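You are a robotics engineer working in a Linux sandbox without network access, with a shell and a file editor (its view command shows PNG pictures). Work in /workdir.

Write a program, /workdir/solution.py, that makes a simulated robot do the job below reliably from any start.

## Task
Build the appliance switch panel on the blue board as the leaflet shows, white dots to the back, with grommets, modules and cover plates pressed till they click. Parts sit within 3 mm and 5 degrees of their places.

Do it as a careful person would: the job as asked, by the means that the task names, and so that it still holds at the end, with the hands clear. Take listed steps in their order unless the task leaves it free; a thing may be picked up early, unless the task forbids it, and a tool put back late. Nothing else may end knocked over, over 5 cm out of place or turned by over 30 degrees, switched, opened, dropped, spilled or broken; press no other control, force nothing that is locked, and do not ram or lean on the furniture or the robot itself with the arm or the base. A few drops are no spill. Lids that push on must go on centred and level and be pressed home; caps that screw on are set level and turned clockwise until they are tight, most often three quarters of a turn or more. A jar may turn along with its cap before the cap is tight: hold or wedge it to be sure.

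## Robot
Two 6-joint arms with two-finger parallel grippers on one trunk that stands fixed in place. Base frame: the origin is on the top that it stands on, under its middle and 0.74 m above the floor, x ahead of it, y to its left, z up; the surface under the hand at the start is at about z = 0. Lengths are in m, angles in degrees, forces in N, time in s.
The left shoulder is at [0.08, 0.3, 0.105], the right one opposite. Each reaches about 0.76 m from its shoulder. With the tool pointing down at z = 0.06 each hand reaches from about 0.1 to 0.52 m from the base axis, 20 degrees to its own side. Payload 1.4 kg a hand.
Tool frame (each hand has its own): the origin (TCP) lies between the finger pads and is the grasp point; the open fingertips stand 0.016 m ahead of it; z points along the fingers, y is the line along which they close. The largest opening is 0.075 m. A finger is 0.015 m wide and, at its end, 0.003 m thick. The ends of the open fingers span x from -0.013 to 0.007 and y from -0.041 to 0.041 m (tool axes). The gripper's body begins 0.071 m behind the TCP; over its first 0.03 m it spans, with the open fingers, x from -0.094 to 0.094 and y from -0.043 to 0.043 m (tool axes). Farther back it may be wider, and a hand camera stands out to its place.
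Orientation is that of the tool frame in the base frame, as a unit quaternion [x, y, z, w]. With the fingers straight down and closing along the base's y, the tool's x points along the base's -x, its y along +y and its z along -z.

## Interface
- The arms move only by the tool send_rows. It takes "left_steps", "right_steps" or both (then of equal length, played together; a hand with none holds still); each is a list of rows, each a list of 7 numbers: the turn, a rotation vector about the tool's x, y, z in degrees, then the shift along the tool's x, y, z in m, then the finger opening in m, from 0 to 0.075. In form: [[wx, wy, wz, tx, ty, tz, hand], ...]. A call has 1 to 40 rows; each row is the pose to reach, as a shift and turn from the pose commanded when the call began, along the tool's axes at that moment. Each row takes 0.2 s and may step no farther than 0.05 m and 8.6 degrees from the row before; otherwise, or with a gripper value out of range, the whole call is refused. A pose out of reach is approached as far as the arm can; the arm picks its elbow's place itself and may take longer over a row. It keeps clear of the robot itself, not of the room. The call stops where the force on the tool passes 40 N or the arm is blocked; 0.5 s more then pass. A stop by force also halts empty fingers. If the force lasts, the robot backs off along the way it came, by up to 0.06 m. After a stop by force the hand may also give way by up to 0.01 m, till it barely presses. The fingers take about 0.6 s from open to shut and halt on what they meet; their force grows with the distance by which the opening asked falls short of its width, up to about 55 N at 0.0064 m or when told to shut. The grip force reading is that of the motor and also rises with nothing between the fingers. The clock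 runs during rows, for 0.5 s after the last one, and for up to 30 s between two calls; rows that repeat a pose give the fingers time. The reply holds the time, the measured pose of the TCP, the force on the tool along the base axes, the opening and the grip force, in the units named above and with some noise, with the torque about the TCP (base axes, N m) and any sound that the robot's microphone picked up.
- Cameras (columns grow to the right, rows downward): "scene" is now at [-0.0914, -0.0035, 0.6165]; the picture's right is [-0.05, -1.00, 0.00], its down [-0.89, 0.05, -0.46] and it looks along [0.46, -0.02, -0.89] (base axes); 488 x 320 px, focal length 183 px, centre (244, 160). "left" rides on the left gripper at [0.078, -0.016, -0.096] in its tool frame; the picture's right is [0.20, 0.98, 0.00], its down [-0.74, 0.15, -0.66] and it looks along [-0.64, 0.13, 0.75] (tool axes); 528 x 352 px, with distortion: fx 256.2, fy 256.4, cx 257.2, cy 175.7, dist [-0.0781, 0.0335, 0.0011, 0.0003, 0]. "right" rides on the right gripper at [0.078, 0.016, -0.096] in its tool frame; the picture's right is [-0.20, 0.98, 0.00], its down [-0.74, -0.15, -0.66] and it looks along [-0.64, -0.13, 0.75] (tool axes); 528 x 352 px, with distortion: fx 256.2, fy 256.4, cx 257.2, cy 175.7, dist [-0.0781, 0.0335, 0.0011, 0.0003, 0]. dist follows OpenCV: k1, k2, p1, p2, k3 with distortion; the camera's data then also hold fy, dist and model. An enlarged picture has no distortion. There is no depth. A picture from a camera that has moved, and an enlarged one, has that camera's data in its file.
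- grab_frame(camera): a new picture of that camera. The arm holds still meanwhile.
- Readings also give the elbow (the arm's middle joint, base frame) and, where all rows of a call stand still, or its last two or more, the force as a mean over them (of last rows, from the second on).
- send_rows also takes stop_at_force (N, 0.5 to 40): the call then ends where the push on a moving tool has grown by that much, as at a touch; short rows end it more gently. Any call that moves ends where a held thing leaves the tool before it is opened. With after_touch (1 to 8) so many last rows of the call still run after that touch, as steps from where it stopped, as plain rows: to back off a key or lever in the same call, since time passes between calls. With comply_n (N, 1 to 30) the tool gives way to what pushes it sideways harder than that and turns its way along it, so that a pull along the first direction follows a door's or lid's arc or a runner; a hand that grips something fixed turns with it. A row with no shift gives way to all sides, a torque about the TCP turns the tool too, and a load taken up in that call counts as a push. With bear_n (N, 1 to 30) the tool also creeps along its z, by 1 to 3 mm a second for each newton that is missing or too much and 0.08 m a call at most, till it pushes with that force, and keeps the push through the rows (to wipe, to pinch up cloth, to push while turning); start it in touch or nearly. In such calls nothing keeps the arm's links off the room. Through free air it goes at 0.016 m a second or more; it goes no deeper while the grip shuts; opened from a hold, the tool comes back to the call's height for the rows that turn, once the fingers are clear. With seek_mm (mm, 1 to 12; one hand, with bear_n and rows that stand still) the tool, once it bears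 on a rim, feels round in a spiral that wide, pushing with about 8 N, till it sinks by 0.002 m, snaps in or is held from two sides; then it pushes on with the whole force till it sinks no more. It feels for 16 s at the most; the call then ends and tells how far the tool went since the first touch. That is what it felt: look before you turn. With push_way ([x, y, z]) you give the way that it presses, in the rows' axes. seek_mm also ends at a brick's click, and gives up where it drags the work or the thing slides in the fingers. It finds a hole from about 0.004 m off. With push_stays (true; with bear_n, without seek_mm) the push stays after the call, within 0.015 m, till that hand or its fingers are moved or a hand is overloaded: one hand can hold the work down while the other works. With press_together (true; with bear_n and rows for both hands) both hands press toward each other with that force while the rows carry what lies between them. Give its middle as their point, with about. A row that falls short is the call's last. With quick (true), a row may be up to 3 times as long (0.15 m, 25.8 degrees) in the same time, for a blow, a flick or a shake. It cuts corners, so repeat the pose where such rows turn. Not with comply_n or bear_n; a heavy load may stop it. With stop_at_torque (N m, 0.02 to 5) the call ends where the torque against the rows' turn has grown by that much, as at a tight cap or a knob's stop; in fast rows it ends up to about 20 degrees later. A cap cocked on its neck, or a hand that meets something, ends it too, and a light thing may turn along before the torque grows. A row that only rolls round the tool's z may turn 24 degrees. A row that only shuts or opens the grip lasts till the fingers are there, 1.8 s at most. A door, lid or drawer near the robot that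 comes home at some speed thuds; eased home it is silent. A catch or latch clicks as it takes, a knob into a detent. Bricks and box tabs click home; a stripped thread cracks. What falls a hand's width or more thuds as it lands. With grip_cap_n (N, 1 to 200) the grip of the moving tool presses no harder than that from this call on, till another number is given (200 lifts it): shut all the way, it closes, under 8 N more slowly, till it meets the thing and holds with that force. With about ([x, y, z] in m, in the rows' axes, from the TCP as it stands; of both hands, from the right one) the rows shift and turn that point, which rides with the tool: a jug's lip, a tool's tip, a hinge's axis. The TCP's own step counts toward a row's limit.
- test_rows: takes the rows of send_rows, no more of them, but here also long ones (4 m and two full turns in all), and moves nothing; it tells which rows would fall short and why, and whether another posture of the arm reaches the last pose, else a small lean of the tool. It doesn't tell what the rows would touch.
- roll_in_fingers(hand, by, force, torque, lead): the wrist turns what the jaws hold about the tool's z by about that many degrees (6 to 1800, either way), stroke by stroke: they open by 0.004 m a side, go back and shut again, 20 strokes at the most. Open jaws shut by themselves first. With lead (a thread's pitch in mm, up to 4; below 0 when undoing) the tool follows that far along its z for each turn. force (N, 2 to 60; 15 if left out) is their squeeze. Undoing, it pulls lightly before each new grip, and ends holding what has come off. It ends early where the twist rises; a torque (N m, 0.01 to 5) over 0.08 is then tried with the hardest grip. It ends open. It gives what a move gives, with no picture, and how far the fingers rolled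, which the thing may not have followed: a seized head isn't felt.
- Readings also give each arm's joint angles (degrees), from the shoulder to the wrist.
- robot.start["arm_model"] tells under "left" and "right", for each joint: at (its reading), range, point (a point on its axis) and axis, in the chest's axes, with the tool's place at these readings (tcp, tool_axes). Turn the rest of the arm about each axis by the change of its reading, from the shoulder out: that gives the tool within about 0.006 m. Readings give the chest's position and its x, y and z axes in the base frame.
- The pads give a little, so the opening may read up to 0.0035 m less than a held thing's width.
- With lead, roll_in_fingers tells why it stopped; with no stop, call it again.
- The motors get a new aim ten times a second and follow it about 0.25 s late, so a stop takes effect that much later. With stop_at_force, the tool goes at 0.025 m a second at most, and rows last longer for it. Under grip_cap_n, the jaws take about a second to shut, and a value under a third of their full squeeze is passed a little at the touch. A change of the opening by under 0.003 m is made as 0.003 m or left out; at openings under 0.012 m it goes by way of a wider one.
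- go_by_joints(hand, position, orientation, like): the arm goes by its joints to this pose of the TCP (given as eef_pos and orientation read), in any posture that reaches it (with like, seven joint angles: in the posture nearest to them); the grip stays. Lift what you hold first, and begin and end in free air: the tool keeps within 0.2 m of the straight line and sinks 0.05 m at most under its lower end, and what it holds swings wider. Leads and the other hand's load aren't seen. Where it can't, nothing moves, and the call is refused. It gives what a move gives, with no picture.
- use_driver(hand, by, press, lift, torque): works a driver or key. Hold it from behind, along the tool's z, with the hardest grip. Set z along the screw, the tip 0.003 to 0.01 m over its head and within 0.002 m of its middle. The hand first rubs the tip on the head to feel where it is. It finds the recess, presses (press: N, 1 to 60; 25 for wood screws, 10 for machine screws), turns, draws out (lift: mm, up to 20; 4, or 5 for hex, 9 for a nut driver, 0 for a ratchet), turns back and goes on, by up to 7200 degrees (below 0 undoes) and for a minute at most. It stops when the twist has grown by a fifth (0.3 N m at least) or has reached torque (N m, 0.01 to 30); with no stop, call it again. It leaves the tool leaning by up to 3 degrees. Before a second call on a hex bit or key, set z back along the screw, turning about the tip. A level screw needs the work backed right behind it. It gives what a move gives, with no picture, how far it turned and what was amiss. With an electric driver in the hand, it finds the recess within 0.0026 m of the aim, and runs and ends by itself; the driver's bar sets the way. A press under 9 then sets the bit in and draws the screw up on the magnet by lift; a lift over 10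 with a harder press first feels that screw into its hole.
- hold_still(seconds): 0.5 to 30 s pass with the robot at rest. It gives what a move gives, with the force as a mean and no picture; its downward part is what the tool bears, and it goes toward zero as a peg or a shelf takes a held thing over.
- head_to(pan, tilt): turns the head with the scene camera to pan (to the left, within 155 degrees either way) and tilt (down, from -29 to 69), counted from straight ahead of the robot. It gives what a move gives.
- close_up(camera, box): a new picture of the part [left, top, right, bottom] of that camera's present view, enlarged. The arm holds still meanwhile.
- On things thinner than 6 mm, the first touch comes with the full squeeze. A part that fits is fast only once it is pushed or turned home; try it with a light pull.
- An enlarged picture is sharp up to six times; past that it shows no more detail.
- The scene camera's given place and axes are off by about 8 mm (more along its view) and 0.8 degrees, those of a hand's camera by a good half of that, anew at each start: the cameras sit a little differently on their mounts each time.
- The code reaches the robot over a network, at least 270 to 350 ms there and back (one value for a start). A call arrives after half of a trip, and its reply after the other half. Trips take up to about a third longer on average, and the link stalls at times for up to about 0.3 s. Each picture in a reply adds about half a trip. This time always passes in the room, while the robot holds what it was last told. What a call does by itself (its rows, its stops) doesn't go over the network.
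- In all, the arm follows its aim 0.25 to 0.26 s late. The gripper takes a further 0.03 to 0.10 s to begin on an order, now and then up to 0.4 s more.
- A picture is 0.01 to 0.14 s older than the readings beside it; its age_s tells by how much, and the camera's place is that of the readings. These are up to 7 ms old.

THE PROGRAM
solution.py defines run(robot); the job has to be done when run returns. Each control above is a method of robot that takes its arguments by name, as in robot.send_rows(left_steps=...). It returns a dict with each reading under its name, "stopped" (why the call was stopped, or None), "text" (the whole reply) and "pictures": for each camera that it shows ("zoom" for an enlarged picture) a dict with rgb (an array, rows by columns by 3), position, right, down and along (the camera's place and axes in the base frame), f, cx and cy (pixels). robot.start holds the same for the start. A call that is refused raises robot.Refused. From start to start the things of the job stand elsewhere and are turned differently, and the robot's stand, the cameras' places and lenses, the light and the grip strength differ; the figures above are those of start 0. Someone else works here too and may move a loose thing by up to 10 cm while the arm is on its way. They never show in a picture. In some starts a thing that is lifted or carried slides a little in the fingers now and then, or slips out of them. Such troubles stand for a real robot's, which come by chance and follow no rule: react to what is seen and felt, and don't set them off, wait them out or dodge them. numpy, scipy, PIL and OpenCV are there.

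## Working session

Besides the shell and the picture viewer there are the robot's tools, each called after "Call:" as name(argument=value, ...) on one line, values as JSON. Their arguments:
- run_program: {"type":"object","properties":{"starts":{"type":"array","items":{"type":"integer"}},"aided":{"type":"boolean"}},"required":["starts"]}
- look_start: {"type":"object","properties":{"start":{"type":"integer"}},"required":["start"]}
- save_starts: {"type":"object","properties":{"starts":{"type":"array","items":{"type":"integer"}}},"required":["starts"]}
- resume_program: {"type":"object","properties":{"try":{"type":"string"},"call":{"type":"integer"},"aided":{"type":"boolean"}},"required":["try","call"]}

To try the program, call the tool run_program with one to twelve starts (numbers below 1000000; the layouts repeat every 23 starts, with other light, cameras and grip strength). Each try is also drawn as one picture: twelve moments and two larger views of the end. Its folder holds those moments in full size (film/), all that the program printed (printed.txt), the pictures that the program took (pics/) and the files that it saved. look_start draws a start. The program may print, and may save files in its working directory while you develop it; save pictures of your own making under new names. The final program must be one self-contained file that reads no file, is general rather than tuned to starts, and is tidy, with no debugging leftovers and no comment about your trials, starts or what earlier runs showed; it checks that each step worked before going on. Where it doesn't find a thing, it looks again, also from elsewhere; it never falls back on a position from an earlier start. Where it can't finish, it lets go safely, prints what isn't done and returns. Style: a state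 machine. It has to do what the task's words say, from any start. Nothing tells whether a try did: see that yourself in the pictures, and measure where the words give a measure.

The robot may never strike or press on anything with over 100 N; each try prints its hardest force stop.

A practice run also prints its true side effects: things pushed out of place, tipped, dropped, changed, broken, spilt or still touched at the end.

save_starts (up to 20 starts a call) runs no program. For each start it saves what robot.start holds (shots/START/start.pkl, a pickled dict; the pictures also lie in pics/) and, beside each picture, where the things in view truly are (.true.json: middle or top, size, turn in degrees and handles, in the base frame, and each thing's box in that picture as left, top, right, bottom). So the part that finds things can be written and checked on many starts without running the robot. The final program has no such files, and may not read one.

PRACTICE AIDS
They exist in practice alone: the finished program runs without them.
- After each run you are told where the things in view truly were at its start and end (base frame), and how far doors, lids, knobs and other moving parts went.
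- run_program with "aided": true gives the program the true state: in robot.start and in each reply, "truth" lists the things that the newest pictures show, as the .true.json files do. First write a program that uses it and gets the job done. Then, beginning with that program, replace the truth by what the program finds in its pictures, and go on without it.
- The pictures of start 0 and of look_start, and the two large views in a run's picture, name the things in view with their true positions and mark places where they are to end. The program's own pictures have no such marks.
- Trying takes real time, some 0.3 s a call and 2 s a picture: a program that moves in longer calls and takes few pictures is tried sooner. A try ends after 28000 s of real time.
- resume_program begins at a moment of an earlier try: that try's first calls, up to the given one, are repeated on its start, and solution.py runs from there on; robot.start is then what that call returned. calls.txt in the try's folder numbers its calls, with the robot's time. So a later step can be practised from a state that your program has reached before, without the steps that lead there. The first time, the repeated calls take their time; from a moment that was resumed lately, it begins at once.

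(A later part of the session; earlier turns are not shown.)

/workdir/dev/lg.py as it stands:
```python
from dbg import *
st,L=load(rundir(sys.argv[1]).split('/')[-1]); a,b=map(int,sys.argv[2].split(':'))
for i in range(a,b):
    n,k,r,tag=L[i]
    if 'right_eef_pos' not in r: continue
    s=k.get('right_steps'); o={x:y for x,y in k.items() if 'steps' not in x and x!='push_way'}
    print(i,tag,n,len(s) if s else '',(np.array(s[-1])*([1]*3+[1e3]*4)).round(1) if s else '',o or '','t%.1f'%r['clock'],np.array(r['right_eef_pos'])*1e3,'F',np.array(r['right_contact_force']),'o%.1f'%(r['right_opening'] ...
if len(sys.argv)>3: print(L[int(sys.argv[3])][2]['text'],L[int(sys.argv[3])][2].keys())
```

```bash
cd /workdir; cat src/00_head.py src/25_parts.py src/40_belief.py src/50_arm.py
```

```text
"""Builds the appliance switch panel on the blue board.

The hand camera finds the board and the parts by their edges. One Kalman filter
holds their poses together with the errors of the arm and its camera. A state
machine (Job) takes each part in the leaflet's order, lines it up over its place
by sight, presses it home and checks that it sits. A part that has been moved or
has fallen is looked for anew and, if need be, stood up on the table first.

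Lengths are in mm and angles in radians, unless a name or a function says degrees.
A pose is a 4 x 4 matrix; a twist is a rotation vector followed by a shift.
"""
import itertools
import re
from collections import namedtuple
from contextlib import suppress
from enum import Enum, auto
from functools import cache

import cv2
import numpy as np
from scipy import sparse
from scipy.spatial import ConvexHull
from scipy.spatial.transform import Rotation

DEG = np.pi / 180
# ---------------------------------------------------------------- parts and leaflet

# face: the flat pattern by which a thing is spotted; patch: where its colour is read;
# top: its height; waist: its width and length where it is gripped; grip: how high the fingertips hold it;
# hover, entry, seat: the height of its underside where it is clear of the board, starts to fit, and is home;
# bar: the width of a frame's short sides; host: the part that it fits into;
# coats: other colours than its own, each with the height that it reaches to;
# to_find, to_keep: how well a picture has to support its edges for it to be found, and to be taken as still there.
Kind = namedtuple('Kind', 'name shape face patch colours top '
                          'waist grip hover entry seat clicks bar host coats to_find to_keep',
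                  defaults=[None] * 8 + [(), 0.6, 0.58])


def patch(z, xs, ys):
    return np.array([(x, y, z) for x in xs for y in ys])


def yoke_face():
    face = Shape().rect(140, 50, YOKE_TOP)
    for x in COLUMNS:
        face.rect(25.5, 36.3, YOKE_TOP, x)
    return face


BOARD = Kind('board', board_shape(),
             Shape().rect(200, 220, PLATE_TOP).rect(69, 20, PLATE_TOP, y=-94.2).rect(111, 14.3, PLATE_TOP, y=96.5),
             patch(PLATE_TOP, (-92, 92), range(-100, 101, 25)), ('slate',), 66, to_find=0.65, to_keep=0.5)
STAND = Kind('leaflet', stand_shape(), None, None, ('white',), 260, to_find=0.66, to_keep=0.55)
GROMMET = Kind('grommet', grommet_shape(), Shape().ring(27, 15), circle(19, 15), ('black',), 15,
               waist=(27, 27), grip=11, hover=68, entry=BOX_FLOOR, seat=BOX_FLOOR - 6, clicks=True)
YOKE = Kind('yoke', yoke_shape(), yoke_face(), patch(YOKE_TOP, range(-60, 61, 15), (-21.5, 21.5)), ('steel',), YOKE_TOP,
            waist=(140, 50), grip=3, hover=80, entry=66, seat=BOX_RIM, clicks=False, bar=15.3)
MODULE_BODY = (FLANGE_LOW, 'steel')
MODULE_FIT = dict(waist=(23.7, 35.6), hover=90, entry=BOX_RIM + YOKE_TOP, seat=BOX_RIM + YOKE_TOP - FLANGE_LOW,
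                  clicks=True, host=YOKE)
SWITCH = Kind('switch', module_shape((23.7, 35.4), 30.4).block(19.7, 31.1, 30.4, 37.4).ring(7.2, 37.4, y=9),
              Shape().rect(19.7, 31.1, 37.4), patch(37.4, (-6.5, 6.5), range(0, 13, 2)),
              ('red', 'green', 'blue', 'yellow'), 37.4, grip=27, coats=(MODULE_BODY, (30.4, 'white')), **MODULE_FIT)
BLANK = Kind('blank', module_shape((23.5, 35.6), 34.8), Shape().rect(23.5, 35.6, 34.8),
             patch(34.8, (-6, 0, 6), (-11, 0, 11)), ('grey',), 34.8,
             grip=28, coats=(MODULE_BODY,), to_find=0.66, **MODULE_FIT)
FUSE = Kind('fuse', module_shape((23.9, 35.9), 35).rect(15.25, 26.25, 35),
            Shape().rect(23.9, 35.9, 35).rect(15.25, 26.25, 35), patch(35, (-9.8, 9.8), range(-15, 16, 5)),
            ('white',), 35, grip=28, coats=(MODULE_BODY,), to_find=0.66, **MODULE_FIT)
CARRIER = Kind('carrier', carrier_shape(), Shape().rect(18.5, 28.3, 22),
               patch(22, (-5, 0, 5), (-10, -8, 8, 10)), ('brown', 'black', 'red'), 22,
               waist=(18.5, 28.3), grip=16, hover=97, entry=FUSE.seat + 35, seat=FUSE.seat + 35 - 12.6,
               clicks=False, host=FUSE, coats=((12.6, 'brass'),), to_find=0.7)
COVER = Kind('cover', cover_shape(), Shape().rect(152, 59, COVER_TOP).rect(*WINDOW, COVER_TOP),
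             patch(COVER_TOP, (-70, -63, 63, 70), range(-20, 21, 10)), ('brass',), COVER_TOP,
             waist=(152, 59), grip=6, hover=97, entry=68, seat=BOX_RIM, clicks=True, bar=19.6)
KINDS = (BOARD, COVER, YOKE, FUSE, SWITCH, GROMMET, CARRIER, BLANK)      # the easiest to tell come first
DOT = circle(3.5, SWITCH.top, y=9)

# Red, green and blue as shares of the mat's.
COLOURS = dict(slate=(0.51, 0.59, 0.65), black=(0.31, 0.3, 0.3), steel=(0.55, 0.55, 0.55), grey=(1.1, 1.08, 1.07),
               white=(1.8, 1.76, 1.7), brown=(0.73, 0.51, 0.36), red=(1.22, 0.36, 0.31), green=(0.47, 0.85, 0.52),
               blue=(0.42, 0.58, 0.97), yellow=(1.6, 1.28, 0.28), brass=(1.05, 0.82, 0.36))

Step = namedtuple('Step', 'kind colour x y')
LEAFLET = (
    [Step(GROMMET, 'black', 0, y) for y in (BACK, FRONT)]
    + [Step(YOKE, 'steel', 0, y) for y in (BACK, FRONT)]
    + [Step(SWITCH, colour, x, BACK) for colour, x in zip(('red', 'green', 'blue', 'yellow'), COLUMNS)]
    + [Step(BLANK, 'grey', COLUMNS[0], FRONT)]
    + [Step(FUSE, 'white', x, FRONT) for x in COLUMNS[1:]]
    + [Step(CARRIER, colour, x, FRONT) for colour, x in zip(('brown', 'black', 'red'), COLUMNS[1:])]
    + [Step(COVER, 'brass', 0, y) for y in (BACK, FRONT)]
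)
# ---------------------------------------------------------------- belief

class Belief:
    """A Kalman filter over all uncertain poses and arm errors."""

    def __init__(self):
        self.cov = np.zeros((0, 0))
        self.owners = []

    def add(self, deviations, correct):
        """Takes on new unknowns; correct(change) is called with each change of them."""
        slot = slice(len(self.cov), len(self.cov) + len(deviations))
        self.cov = np.pad(self.cov, (0, len(deviations)))
        self.owners.append((slot, correct))
        self.loosen(slot, deviations)
        return slot

    def loosen(self, slot, deviations):
        self.cov[slot, slot] += np.diag(deviations ** 2)

    def fade(self, slot, deviations, keep=0.0):
        """Forgets all but a share of what is known of these unknowns."""
        self.cov[slot, :] *= keep
        self.cov[:, slot] *= keep
        self.loosen(slot, deviations * np.sqrt(1 - keep ** 2))

    def update(self, slopes, surprise, noise):
        gain = self.cov @ slopes.T @ inv(slopes @ self.cov @ slopes.T + noise)
        self.cov -= gain @ slopes @ self.cov
        self.cov = (self.cov + self.cov.T) / 2
        change = gain @ surprise
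        for slot, correct in self.owners:
            correct(change[slot])


class Body:
    """Something at an uncertain offset from its parent; with no parent, from the base frame."""

    def __init__(self, belief, parent, offset, deviations):
        self.belief, self.parent, self.offset = belief, parent, offset
        self.slot = belief.add(deviations, self.correct)

    def correct(self, twist):
        self.offset = self.offset @ from_twist(twist)

    def attach(self, parent, offset, deviations):
        self.parent, self.offset = parent, offset
        self.belief.fade(self.slot, deviations)

    @property
    def pose(self):
        return self.offset if self.parent is None else self.parent.pose @ self.offset

    def slopes(self):
        """The twist of this body for a change in each of the filter's unknowns."""
        if self.parent is None:
            slopes = np.zeros((6, len(self.belief.cov)))
        else:
            slopes = adjoint(inv(self.offset)) @ self.parent.slopes()
        slopes[:, self.slot] += np.eye(6)
        return slopes

    def seen_from(self, camera):
        """Its pose in the camera's axes, that pose's slopes and its covariance."""
        pose = inv(camera.pose) @ self.pose
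        slopes = self.slopes() - adjoint(inv(pose)) @ camera.slopes()
        return pose, slopes, slopes @ self.belief.cov @ slopes.T

    def observe(self, camera, match):
        pose, slopes, _ = self.seen_from(camera)
        surprise = to_twist(inv(pose) @ match.pose) + match.twist
        self.belief.update(slopes, surprise, match.cov + np.diag(spread(0.15, 0.1, 0.1, 0.1) ** 2))
# ---------------------------------------------------------------- arm

JOINTS = [0, 1, 3, 4, 5, 6]
PLAY = 0.12 * DEG           # how far the first joint trails its reading
WOBBLE = spread(0.12, 0.12, 0.5, 0.5)
STIFFNESS = 1e3 * np.array([80, 88, 84, 15, 14, 12])        # of the joints, in N mm a radian
TOUCH = 6.0                 # the upright force, in N, that tells of a touch
WIDE_OPEN = 75.0
CLOSE_IN = 215.0            # within this distance of its foot or the head's post, the arm may meet the robot
LEAST_BEND = 30 * DEG       # of the elbow; straighter than this, the arm follows its aim badly
PICTURE = (528, 352)


class Setback(Exception):
    """A step didn't work out; the job has to look and choose anew."""


class NoWay(Setback):
    """The arm has stayed where it was, as it has no free way to its goal."""


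def camera_reading(picture):
    axes = Rotation.from_matrix(np.c_[picture['right'], picture['down'], picture['along']])
    return frame(axes.as_matrix(), 1e3 * np.asarray(picture['position']))


class Linkage:
    """An arm's kinematics as read, and as they truly are with the errors learnt so far."""

    def __init__(self, start, side, belief):
        model, chest = start['arm_model'][side], np.array(start['chest position'])
        self.zero = np.radians(model['at'])[JOINTS]
        self.limits = np.radians(model['range'])[JOINTS]
        self.limits[2, 0] = LEAST_BEND
        self.axes = np.array(model['axis'])[JOINTS]
        self.axes /= norm(self.axes, axis=1, keepdims=True)
        self.points = 1e3 * (np.array(model['point'])[JOINTS] + chest)
        self.base = self.points[0] * (1, 1, 0)
        tool_axes = Rotation.from_matrix(np.transpose(model['tool_axes'])).as_matrix()
        self.home = frame(tool_axes, 1e3 * (model['tcp'] + chest))
        self.errors = np.zeros((4, 6))      # joint offsets, sag for each mm of lever, base twist, tool twist
        deviations = np.r_[[1.5 * DEG] * 6, [0.003 * DEG] * 6, spread(0.7, 0.3, 4, 4), spread(0.7, 0.7, 2, 2)]
        self.belief, self.slot = belief, belief.add(deviations, self.correct)
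        self.joints = self.zero
        self.play = np.zeros(6)

    def correct(self, change):
        self.errors += change.reshape(4, 6)

    def as_read(self, joints):
        """The tool's pose, and its twist for a turn of each joint."""
        pose, axes, points = np.eye(4), [], []
        for axis, point, angle in zip(self.axes, self.points, joints - self.zero):
            axes.append(pose[:3, :3] @ axis)
            points.append(apply(pose, point))
            turned = rotation(axis * angle)
            pose = pose @ frame(turned, point - turned @ point)
        pose = pose @ self.home
        return pose, np.c_[axes @ pose[:3, :3], np.cross(axes, pose[:3, 3] - points) @ pose[:3, :3]].T

    def levers(self, joints):
        """The lever of the hand's weight about each joint."""
        pose, slopes = self.as_read(joints)
        return -pose[2, :3] @ (slopes[3:] + np.cross(slopes[:3].T, (0, 0, -100)).T)

    def truly(self, joints):
        offsets, sag, base, tool = self.errors
        pose, slopes = self.as_read(joints + offsets + sag * self.levers(joints))
        return shift(*self.base) @ from_twist(base) @ shift(*-self.base) @ pose @ from_twist(tool), slopes

    @property
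    def pose(self):
        return self.truly(self.joints - self.play)[0]

    def slopes(self):
        pose, by_joint = self.truly(self.joints)
        slopes = np.zeros((6, len(self.belief.cov)))
        by_base = adjoint(inv(pose) @ shift(*self.base))
        slopes[:, self.slot] = np.c_[by_joint, by_joint * self.levers(self.joints), by_base, np.eye(6)]
        return slopes

    def read(self, pose, near):
        """The joint readings that go with this reading of the tool; failing those, the ones given as near."""
        joints = self.invert(self.as_read, pose, near)
        return near if joints is None else joints

    @staticmethod
    def invert(model, goal, joints):
        for _ in range(16):
            pose, slopes = model(joints)
            error = to_twist(inv(pose) @ goal)
            if np.abs(error * (100, 100, 100, 1, 1, 1)).max() < 0.01:
                return joints
            step = np.linalg.lstsq(slopes, error, rcond=None)[0]
            joints = joints + step * min(1, 0.5 / np.abs(step).max())
        return None

    def solve(self, goal, margin=3):
        """The joint readings that put the tool at this pose, or None if it is out of reach."""
        x, y, _ = self.outward(goal)
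        bearing = np.arctan2(y, x) / DEG
        roll = (bearing - heading(goal)) % 360 - 180
        mirror = np.sign(self.axes[0, 2])
        joints = self.invert(self.truly, goal, np.radians([mirror * bearing, 15, 90, 60, 90, mirror * roll]))
        leeway = np.ptp(self.limits, axis=1) / 2 - margin * DEG
        return joints if joints is not None and within(joints - self.limits.mean(1), leeway) else None

    def outward(self, pose):
        """The level vector from the arm's foot to this pose."""
        return (pose[:3, 3] - self.base) * (1, 1, 0)

    def lifted(self, pose, rise):
        """The pose raised; close in, it also draws away from the arm's foot, the more so if the fingers point there."""
        distance = norm(self.outward(pose))
        way = self.outward(pose) / distance
        away = max(np.interp(rise, (0, 32, 160), (0, 8, 136)), -rise * pose[:3, 2] @ way)
        return shift(*way * np.clip(CLOSE_IN - distance, 0, away)) @ raised(pose, rise)

    def solve_leaning(self, goal, pivot=TIPS):
        """As solve, with the fingers leaning outward, about a point of the tool, as far as the reach demands."""
        axis = np.cross(self.outward(goal), (0, 0, 1))
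        pivot = apply(goal, pivot)
        for lean in (0, 1, 2, 3, 4, 6, 8, 10, 13, 16, 20, 25, 30, 36, 43):
            joints = self.solve(shift(*pivot) @ frame(rotation(axis / norm(axis) * lean * DEG)) @ shift(*-pivot) @ goal)
            if joints is not None:
                return joints
        return None


class Arm:
    """One arm with its gripper and camera."""

    def __init__(self, robot, side, belief):
        self.robot, self.side, self.belief = robot, side, belief
        self.linkage = Linkage(robot.start, side, belief)
        self.hand = Body(belief, self.linkage, np.eye(4), WOBBLE)
        self.reply = robot.start
        self.aim = self.reading
        self.linkage.joints = self.linkage.read(self.aim, self.linkage.zero)
        picture = robot.start['pictures'][side]
        self.camera = Body(belief, self.hand, inv(self.aim) @ camera_reading(picture), spread(0.6, 0.6, 5, 5))
        self.lens = View(picture)
        self.asked = WIDE_OPEN
        self.calibrated = False
        self.adrift = False     # a row has fallen short, so the robot's aim may not be the one kept here
        self.sounds = []

    @property
    def reading(self):
        axes = Rotation.from_quat(self.reply[self.side + '_orientation']).as_matrix()
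        return frame(axes, 1e3 * np.array(self.reply[self.side + '_eef_pos']))

    @property
    def opening(self):
        return 1e3 * self.reply[self.side + '_opening']

    @property
    def touching(self):
        return abs(self.reply[self.side + '_contact_force'][2]) > TOUCH

    @property
    def joints(self):
        return self.linkage.joints

    def note(self, reply):
        """Takes in the reply to a move."""
        self.reply, linkage = reply, self.linkage
        self.sounds += re.findall(r'snap|click|pop', str(reply.get('heard')))
        joints = linkage.read(self.reading, np.radians(reply[self.side + '_joint angles'])[JOINTS])
        moved = joints - linkage.joints
        linkage.joints = joints
        linkage.play[0] = np.clip(linkage.play[0] + moved[0], -PLAY, PLAY)
        keep = np.exp(-np.abs(moved).max() / (6 * DEG))
        self.hand.offset = from_twist(keep * to_twist(self.hand.offset))
        self.belief.fade(self.hand.slot, WOBBLE, keep)

    def rows(self, poses):
        rows, turned = [], np.zeros(3)
        for pose in poses:
            twist = to_twist(inv(self.aim) @ pose)
            way = twist[:3] / DEG
            turned = min(way, way - 360 * way / (norm(way) + 1e-9), key=lambda choice: norm(choice - turned))
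            rows.append(np.r_[turned, twist[3:] / 1e3, min(self.asked, WIDE_OPEN) / 1e3].tolist())
        return {self.side + '_steps': rows}

    def allows(self, path):
        """Whether the arm, with its fingers as they are now, keeps clear of itself at all these joint readings."""
        poses = [self.linkage.as_read(joints)[0] for joints in path]
        way_there = [self.linkage.as_read(joints)[0] for joints in np.linspace(self.joints, path[0], 8)[1:-1]]
        text = self.robot.test_rows(**self.rows(way_there + poses))['text']
        last_short = re.search(r'fall short: row [\d, ]*?(\d+) \(', text)
        return last_short is None or int(last_short[1]) <= len(way_there)

    def send(self, poses):
        """Runs through these poses, as read. True if nothing stopped it."""
        for first in range(0, len(poses), 40):
            batch = poses[first:first + 40]
            self.note(self.robot.send_rows(**self.rows(batch)))
            short = 'out of reach' in self.reply['text']
            if self.reply['stopped'] or short:
                self.aim, self.adrift = self.reading, not self.reply['stopped']
                return False
            self.aim = batch[-1]
        return True

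    @property
    def lead(self):
        """How far the joints' command is ahead of them."""
        return self.linkage.read(self.aim, self.joints) - self.joints

    def command(self, path, pace):
        """Commands these joint angles one after the other, by at most pace mm a row."""
        limits = self.linkage.limits + (0.5 * DEG, -0.5 * DEG)
        poses = []
        for start, end in itertools.pairwise([self.joints + self.lead, *np.clip(path, *limits.T)]):
            for count in itertools.count(1):
                leg = [self.linkage.as_read(joints)[0] for joints in np.linspace(start, end, count + 1)]
                if all((np.array(apart(*pair)) < (pace, 8)).all() for pair in itertools.pairwise(leg)):
                    break
            poses += leg[1:]
        return self.send(poses)

    def travel(self, path, pace=35.0):
        """Goes through these joint readings, in free air."""
        if self.adrift:
            self.aim, self.adrift = self.reading, False
        if path and not self.command(np.array(path) + self.linkage.play, pace):
            raise Setback(f'the arm was stopped on its way ({self.reply["stopped"]})')

    def push(self, force=0.0, point=np.zeros(3)):
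        """Stays where it is and pushes straight down on a point; with no force, it lets up."""
        pose, slopes = self.linkage.truly(self.joints)
        down = -force * pose[2, :3]
        torques = slopes.T @ np.r_[np.cross(apply(inv(pose), point), down), down]
        return self.command([self.joints + torques / STIFFNESS] * 3, pace=4)

    def move(self, goal, pace=6.0):
        """Takes the hand straight to a pose nearby; the command keeps its lead over the arm."""
        start, ahead = self.hand.pose, inv(self.hand.offset)
        twist = to_twist(inv(start) @ goal)
        count = max(int(max(norm(twist[3:]) / pace, norm(twist[:3]) / (4 * DEG))) + 1, 3)
        path = [self.joints]
        for share in np.arange(1, count + 1) / count:
            path.append(self.linkage.invert(self.linkage.truly, start @ from_twist(share * twist) @ ahead, path[-1]))
            if path[-1] is None:
                raise Setback('the hand cannot reach its place')
        return self.command(np.array(path[1:]) + self.lead + self.linkage.play, pace)

    def reach(self, goal, limits, pace=6.0):
        """Moves till the joints' friction leaves the hand within these limits. False if it meets something."""
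        for _ in range(7):
            if within(off(self.hand.pose, goal), limits):
                break
            if not self.move(goal, pace) or self.touching and not within(off(self.hand.pose, goal), limits):
                return False
        return True

    def attainable(self, goal):
        """This pose of the hand, leaning as far as the reach demands."""
        joints = self.linkage.solve_leaning(goal @ inv(self.hand.offset))
        if joints is None:
            raise Setback('the hand cannot reach its place')
        return self.linkage.truly(joints)[0] @ self.hand.offset

    def grip(self, opening):
        self.asked = opening
        if not self.send([self.aim] * 5):
            self.send([self.aim] * 5)

    def snap(self, points=None):
        """A picture, enlarged to show these points if any are given."""
        size = np.array(PICTURE)
        middle, zoom = size / 2, 1
        if points is not None:
            pixels = np.clip(self.lens.project(apply(inv(self.camera.pose), points)), 0, size)
            zoom = np.clip((size / (np.ptp(pixels, axis=0) + 24)).min(), 1, 4)
            middle = np.clip((pixels.min(0) + pixels.max(0)) / 2, size / zoom / 2, size - size / zoom / 2)
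        box = np.rint(np.r_[middle - size / zoom / 2, middle + size / zoom / 2]).astype(int).tolist()
        return View(self.robot.close_up(camera=self.side, box=box)['pictures']['zoom'])

    def calibrate(self):
        """Finds where the camera sits on the hand, from the open fingers in its picture."""
        self.grip(WIDE_OPEN)
        fingers = hand_shape(round(self.opening, 1))
        view = self.snap(apply(self.hand.pose, fingers.edges.reshape(-1, 3)))
        for _ in range(2):
            pose, _, cov = self.hand.seen_from(self.camera)
            match = view.match(fingers, pose, cov, [])
            self.calibrated = match.support > 0.6
            if self.calibrated:
                self.hand.observe(self.camera, match)
        self.grip(0)
```

```bash
cd /workdir/dev; export OMP_NUM_THREADS=1; awk '/^\[676 /,/^\[740 /' ../runs/036_start117/trace.txt | cut -c1-220; python3 lg.py 036:117 683:730; cat dbg.py rec.py opt.py build.py
```

```text
[676 t1116] align 
     676 [ 0.39 -0.02  0.07 -0.34 -1.44 32.86] F [ 1.4 -0.4  0.9] [0.81 0.85 0.88]
     678 [ 0.41 -0.03  0.2   0.01  1.01 24.69] F [ 1.2 -1.3  0.4] [0.82 0.85 0.88]
     682 [-0.06  0.02  0.13 -0.24  0.32 15.85] F [ 0.  -0.1  0.1] [0.83 0.88 0.83]
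[683 t1126] insert 
     692 [-0.26 -0.    0.29  0.28 -0.54 -0.49] F [ 0.5 -0.3  2.6] [0.83 0.91 0.85]
[693 t1141] press 
[695 t1147] release F [5]
[699 t1153] check 
     699 [ 0.99  3.35 -0.37  0.14  0.94  4.28] F [ -0.9   0.4 -11.9] [0.37 0.81 0.69]
CHECK: the black carrier is not home
[700 t1153] choose 
[700 t1153] approach black carrier at [ 274. -141.   71.] side 0 lean 0
   >> 701 stopped in row 2 (right hand): the held thing left the tool; the commanded pose is now the measured one
APPROACH: the arm was stopped on its way (stopped in row 2 (right hand): the held thing left the tool; the commanded pose is now the measured one)
[702 t1158] recover 
[703 t1160] search 
   missing []
[703 t1160] choose 
[703 t1160] approach black carrier at [ 274. -141.   71.] side 0 lean 6
[712 t1175] choose 
[712 t1175] approach black carrier at [ 268. -131.   72.] side 0 lean 11
[723 t1190] grasp 
[726 t1193] carry open 28.5 in hand [ 1.26  2.63 -0.53  0.76 -0.39 -0.63]
[729 t1198] align 
     729 [ 0.44  0.21 -1.35  4.19  5.45 31.09] F [0.9 1.1 0.1] [0.39 0.57 0.87]
     731 [ 0.45 -0.12 -0.14 -0.24  7.42 24.65] F [1.4 1.1 0.2] [0.6  0.68 0.81]
     733 [ 0.2  -0.32  0.18 -0.37  1.19 24.4 ] F [-1.2  0.5  0.3] [0.78 0.72 0.83]
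ALIGN: the black carrier does not get over its place
[736 t1209] recover 
[737 t1211] search 
   missing []
[737 t1211] choose 
[737 t1211] carry open 28.2 in hand [0. 0. 0. 0. 0. 0.]
[740 t1214] align 
683 insert send_rows 4 [-0.1  0.1  0.1 -2.4  0.2  5.8  0. ]  t1129.2 [ 286.8 -138.7  109.7] F [-0.4 -0.4  0. ] o28.0 g 60.2 
684 insert send_rows 3 [ 0.2 -0.1  0.3 -1.4 -1.2  1.4  0. ]  t1130.7 [ 286.8 -138.8  109.3] F [-1.5 -0.1  0.4] o28.0 g 59.8 
685 insert send_rows 3 [ 0.3  0.1  0.1 -0.9 -1.4  1.2  0. ]  t1132.1 [ 286.6 -138.4  109.2] F [ 0.2 -0.9  3.6] o28.0 g 59.8 
686 insert send_rows 3 [ 0.2 -0.1  0.3 -1.3 -1.2  1.   0. ]  t1133.6 [ 284.5 -139.7  105.2] F [0.1 0.2 0.4] o28.0 g 60.0 
687 insert send_rows 3 [-0.  -0.1 -0.1  1.   1.1 -2.5  0. ]  t1135.0 [ 284.5 -139.5  105.6] F [-0.2 -0.6 -0.2] o28.0 g 60.4 
688 insert send_rows 3 [-0.2  0.1 -0.2  1.1  0.8 -2.   0. ]  t1136.4 [ 284.9 -139.6  108.5] F [-0.2 -0.6  0.2] o28.0 g 60.3 
689 insert send_rows 3 [-0.3  0.1 -0.2 -1.3  0.5  5.1  0. ]  t1137.9 [ 286.  -140.1  105.1] F [0.3 1.2 0.9] o28.0 g 60.4 
690 insert send_rows 4 [-0.   0.1 -0.2 -1.6 -0.5  6.2  0. ]  t1139.5 [ 284.9 -138.6   98.6] F [1.7 0.1 0.2] o28.0 g 60.3 
691 insert send_rows 4 [ 1.2 -1.3  0.3 -5.  -3.3  3.9  0. ]  t1141.2 [ 285.  -139.4   97.5] F [ 0.5 -0.3  2.6] o28.0 g 59.6 
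693 press send_rows 5 [ 0.9 -1.8  0.4 -6.9 -2.9  5.8  0. ]  t1145.0 [ 285.4 -140.8   96.9] F [0.8 1.2 5.2] o28.0 g 60.3 
694 press send_rows 4 [-0.6  0.7 -0.1  2.2  2.4 -3.3  0. ]  t1146.6 [ 285.5 -140.7   97. ] F [-0.8  0.   3.4] o28.0 g 59.6 
695 release send_rows 5 [-0.  0. -0. -0.  0.  0. 33.]  t1148.5 [ 285.1 -141.5   93.8] F [-0.5  1.2  2. ] o35.4 g 17.8 
696 release send_rows 3 [  0.   -0.   -0.    4.1  -0.1 -13.4  33. ]  t1149.9 [ 283.7 -143.6   94.7] F [  0.1   3.1 -11. ] o35.4 g 17.7 
697 release send_rows 3 [ -0.2   1.4   0.    6.7   0.2 -11.7  33. ]  t1151.4 [ 280.1 -149.    96.6] F [ -0.5   1.1 -11.3] o35.4 g 17.8 
698 release send_rows 3 [-1.6  3.1 -0.5 10.6  4.2 -9.  33. ]  t1152.8 [ 282.3 -148.3   99.8] F [ -0.9   0.4 -11.9] o35.4 g 17.3 
701 approach send_rows 2 [ 2.5 -5.8  0.7 -9.9 -4.3 -9.1 33. ]  t1158.1 [ 284.5 -152.2  128.9] F [-0.4  0.3  0.2] o32.5 g 0.1 stopped in row 2 (right hand): the held thing left the tool; the commanded pose is now the measured one
702 recover send_rows 3 [-0.  0. -0.  0.  0. -0. 33.]  t1159.5 [ 284.8 -152.5  128.7] F [ 0.1 -0.1 -0.3] o32.5 g 0.0 
704 approach send_rows 24 [  10.5    2.8 -179.9    9.4   -1.4  -12.8   40.3]  t1167.0 [ 283.  -147.5  142.9] F [-1.5 -0.7 -0.4] o40.5 g 0.0 
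706 approach send_rows 4 [ 4.   2.7 -1.7 -3.2  7.4 16.3 40.3]  t1169.3 [ 274.8 -141.2  127.3] F [1.6 1.4 0.3] o40.5 g 0.2 
708 approach send_rows 5 [ 1.5 -0.4  0.3 -1.8  1.9 24.9 40.3]  t1171.8 [ 274.3 -136.6  102.9] F [1.3 0.8 1.3] o40.5 g 0.0 
709 approach send_rows 3 [ 0.2  0.2  0.   1.1  0.9  0.  40.3]  t1173.3 [ 272.4 -137.9  102.5] F [0.6 1.  0.8] o40.5 g 0.1 
710 approach send_rows 3 [ 0.   0.1  0.  -0.2 -1.  -0.2 40.3]  t1174.8 [ 272.5 -138.1  102.5] F [0.1 0.1 0.1] o40.5 g 0.0 
713 approach send_rows 2 [ -0.4  -0.3  -0.1  -3.1  -0.5 -30.7  40.3]  t1178.6 [ 273.  -138.1  131.5] F [-0.4 -0.4 -1.8] o40.5 g 0.1 
714 approach send_rows 2 [ -0.9  -3.1   1.2  -4.6  -1.5 -10.4  35.3]  t1179.8 [ 274.1 -133.3  143.2] F [ 0.3 -0.5  0.4] o35.5 g 0.0 
716 approach send_rows 4 [ 0.6 -5.   0.2  2.2  1.3 22.1 35.3]  t1182.2 [ 273.4 -132.5  122.1] F [0.3 1.3 0. ] o35.5 g 0.1 
718 approach send_rows 4 [-0.2 -0.3 -0.2  0.1  0.6 23.9 35.3]  t1184.6 [ 272.6 -128.6   99.9] F [-1.  -0.9 -1.7] o35.5 g 0.2 
719 approach send_rows 3 [-0.3  0.3 -0.3 -2.  -0.1  1.6 35.3]  t1186.0 [ 271.7 -126.4   98.2] F [-0.2 -1.5 -1.2] o35.5 g 0.1 
721 approach send_rows 3 [ 0.3  0.3  0.2 -0.3 -1.1 -0.6 35.3]  t1188.2 [ 274.  -125.7   98.6] F [-0.6 -0.9 -1. ] o35.5 g 0.1 
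722 approach send_rows 3 [ 0.2  0.  -0.   0.6  1.  -0.5 35.3]  t1189.6 [ 272.7 -125.9   99. ] F [-1.2 -0.9 -0.4] o35.5 g 0.2 
723 grasp send_rows 5 [-0. -0.  0.  0. -0.  0.  0.]  t1191.7 [ 272.9 -126.1   99. ] F [0.7 0.6 0.1] o28.5 g 59.7 
724 grasp send_rows 3 [ 0.  -0.   0.  -2.2 -0.4 -9.8  0. ]  t1193.1 [ 272.4 -126.1  106.7] F [-0.1 -0.1  0.1] o28.5 g 60.6 
727 carry send_rows 2 [ -0.3   0.1  -0.2  -6.7  -0.4 -28.2   0. ]  t1196.1 [ 271.3 -126.4  138.1] F [ 0.1  0.  -0.7] o28.3 g 60.2 
728 carry send_rows 3 [-0.2 -2.2  0.2 20.6 -5.8  5.1  0. ]  t1197.5 [ 279.  -143.8  129.7] F [0.9 1.1 0.1] o28.3 g 60.2 
import sys,pickle,time; sys.path.insert(0,'/workdir/dev')
from core import *
from sh import load,mont,rundir
np.set_printoptions(precision=2,suppress=True,linewidth=200)
U=np.r_[[1/DEG]*3,[1]*3]
def draw(view,items,scene=(),k=2,im=None):
    if im is None: im=cv2.resize((255*(view.rgb/255.)**.7).astype(np.uint8),None,fx=k,fy=k,interpolation=cv2.INTER_CUBIC)
    for sh,T in items:
        P,_,_=view.samples(sh,T,[s for s in scene if s[1] is not T])
        for x,y in np.round((view.project(P)+.5)*k-.5).astype(int): im[y,x]=(255,0,255); im[y,x+1]=(0,255,0); im[y+1,x]=(255,0,255); im[y+1,x+1]=(0,255,0)
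    return im
class Fake:
    def __init__(s,run): s.start,s.log=load(run); s.i=0
    def __getattr__(s,n):
        def f(**k):
            while s.log[s.i][0]!=n: s.i+=1
            s.i+=1; s.last=s.log[s.i-1][2]; return s.last
        return f
import glob
KN={k.name:k for k in KINDS+(STAND,)}
def shape_of(n): return KN[n].shape if isinstance(n,str) else hand_shape(round(n,1))
def guess_name(f):
    n=f['shape']
    if isinstance(n,str) or 'calibrate' in f['by']: return n
    return {220:'board',50:'yoke',59:'cover',34.6:'module',0:'grommet',24.5:'carrier',297:'leaflet'}.get(round(n,1),n)
KN['module']=FUSE
def fits(d):
    d=rundir(d); L=load(d.split('/')[-1])[1]; F=pickle.load(open(d+'/fits.pkl','rb')); V={}
    for f in F:
        f['pic']=list(L[f['i']][2]['pictures'].values())[0]; f['r']=Match(*f['r']); f['shape']=guess_name(f); f['sc']=[(shape_of(a),b) for a,b in f['scene']]; f['run']=d.split('/')[-1]
    return F
def job(run,i=None):
    """the job's state at the last checkpoint up to call i"""
    import core
    G=core.__dict__
    if '_load' not in G: exec(open('/workdir/dev/rec.py').read().replace('View.__init__,View.match=_init,_match',''),G)
    C=pickle.load(open(rundir(run)+'/chk.pkl','rb')); key=[k for k in C if i is None or k[0]<=i][-1]
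    class R: Refused=KeyError
    return G['_load'](C[key],R())
import pickle as _pk, time as _time, sys as _sys, io as _io, zlib as _zl, base64 as _b64
np.set_printoptions(precision=2,suppress=True,linewidth=200)
_U=np.r_[[1/DEG]*3,[1]*3]
_FITS=[]; _REC=[]
def _name(shape):
    for k in KINDS+(STAND,):
        if k.shape is shape: return k.name
    for k in KINDS:
        if len(shape.corners)>=len(k.shape.corners) and np.allclose(shape.corners[:len(k.shape.corners)],k.shape.corners) and np.allclose(shape.edges[:len(k.shape.edges)],k.shape.edges): return k.name
    return float(2*abs(shape.corners[0,1]))
_vi,_vm=View.__init__,View.match
def _init(s,p):
    _vi(s,p); s.index=len(_REC[0].log)-1 if _REC else -1
def _match(s,shape,pose,cov,scene):
    r=_vm(s,shape,pose,cov,scene); f=_sys._getframe(1)
    if f.f_code.co_name!='refined': _FITS.append(dict(i=s.index,by=f.f_code.co_name+'<'+f.f_back.f_code.co_name,shape=_name(shape),pose=pose,cov=cov,scene=[(_name(a),b) for a,b in scene],r=tuple(r)))
    return r
View.__init__,View.match=_init,_match
def _slim(r): return {**r,'pictures':{c:{a:b for a,b in p.items() if a!='rgb'} for c,p in (r.get('pictures') or {}).items()}}
class Rec:
    """records every call"""
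    def __init__(s,robot): s._r=robot; s.start=robot.start; s.log=[]; s.Refused=robot.Refused; s.tag=''; _REC[:]=[s]; _FITS.clear(); s.chk={}
    def __getattr__(s,n):
        def f(**k):
            r=getattr(s._r,n)(**k); s.log.append((n,k,_slim(r),s.tag))
            ex=[x for x in r.get('text','').split('\n') if x and not x.startswith(('left_','right_','chest','head','clock','left joints','right joints','stops so far'))]
            if ex and n not in('close_up','grab_frame','test_rows'): print('   >>',len(s.log)-1,' | '.join(ex)[:300])
            return r
        return f
    def save(s): _pk.dump((s.start,s.log),open('log.pkl','wb')); _pk.dump(_FITS,open('fits.pkl','wb')); _pk.dump(s.chk,open('chk.pkl','wb'))
def _dump(J):
    """the job's state, with classes, kinds and the robot by name"""
    G=globals(); names={id(v):k for k,v in G.items() if isinstance(v,(Kind,type,Shape)) and not k.startswith('_') and (not isinstance(v,type) or v.__module__==Job.__module__)}
    class P(_pk.Pickler):
        def persistent_id(s,o):
            if o is J.robot: return 'robot'
            if isinstance(o,View): return ('view',o.focal,tuple(o.centre),tuple(o.size))
            return names.get(id(o))
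    b=_io.BytesIO(); keep=[a.reply for a in(J.fitter,J.helper)]
    for a in(J.fitter,J.helper): a.reply={k:v for k,v in a.reply.items() if k not in('pictures','truth','arm_model')}
    P(b).dump({k:v for k,v in J.__dict__.items() if not callable(v) or k=='robot'})
    J.fitter.reply,J.helper.reply=keep
    return _zl.compress(b.getvalue(),1)
def _load(data,robot):
    class Un(_pk.Unpickler):
        def persistent_load(s,p):
            if p=='robot': return robot
            if isinstance(p,tuple):
                v=View.__new__(View); v.focal,v.centre,v.size=p[1],np.array(p[2]),np.array(p[3]); return v
            return globals()[p]
    J=Job.__new__(Job); J.__dict__.update(Un(_io.BytesIO(_zl.decompress(data))).load()); return J
def kind_of(n):
    for k,w in((BOARD,'mounting board'),(YOKE,'grid yoke'),(SWITCH,'switch module'),(CARRIER,'fuse carrier'),(FUSE,'fuse module'),(BLANK,'blank module'),(GROMMET,'cable grommet'),(COVER,'brass cover')):
        if w in n: return k
_STOP=17
"""build.py [extra dev files...]: concatenates src/*.py (+ extras) into solution.py; always writes dev/core.py"""
import sys,glob
core='\n\n'.join(open(f).read() for f in sorted(glob.glob('/workdir/src/*.py')))
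open('/workdir/dev/core.py','w').write(core)
open('/workdir/solution.py','w').write(core+''.join('\n\n'+open('/workdir/dev/'+f).read() for f in sys.argv[1:]))
```

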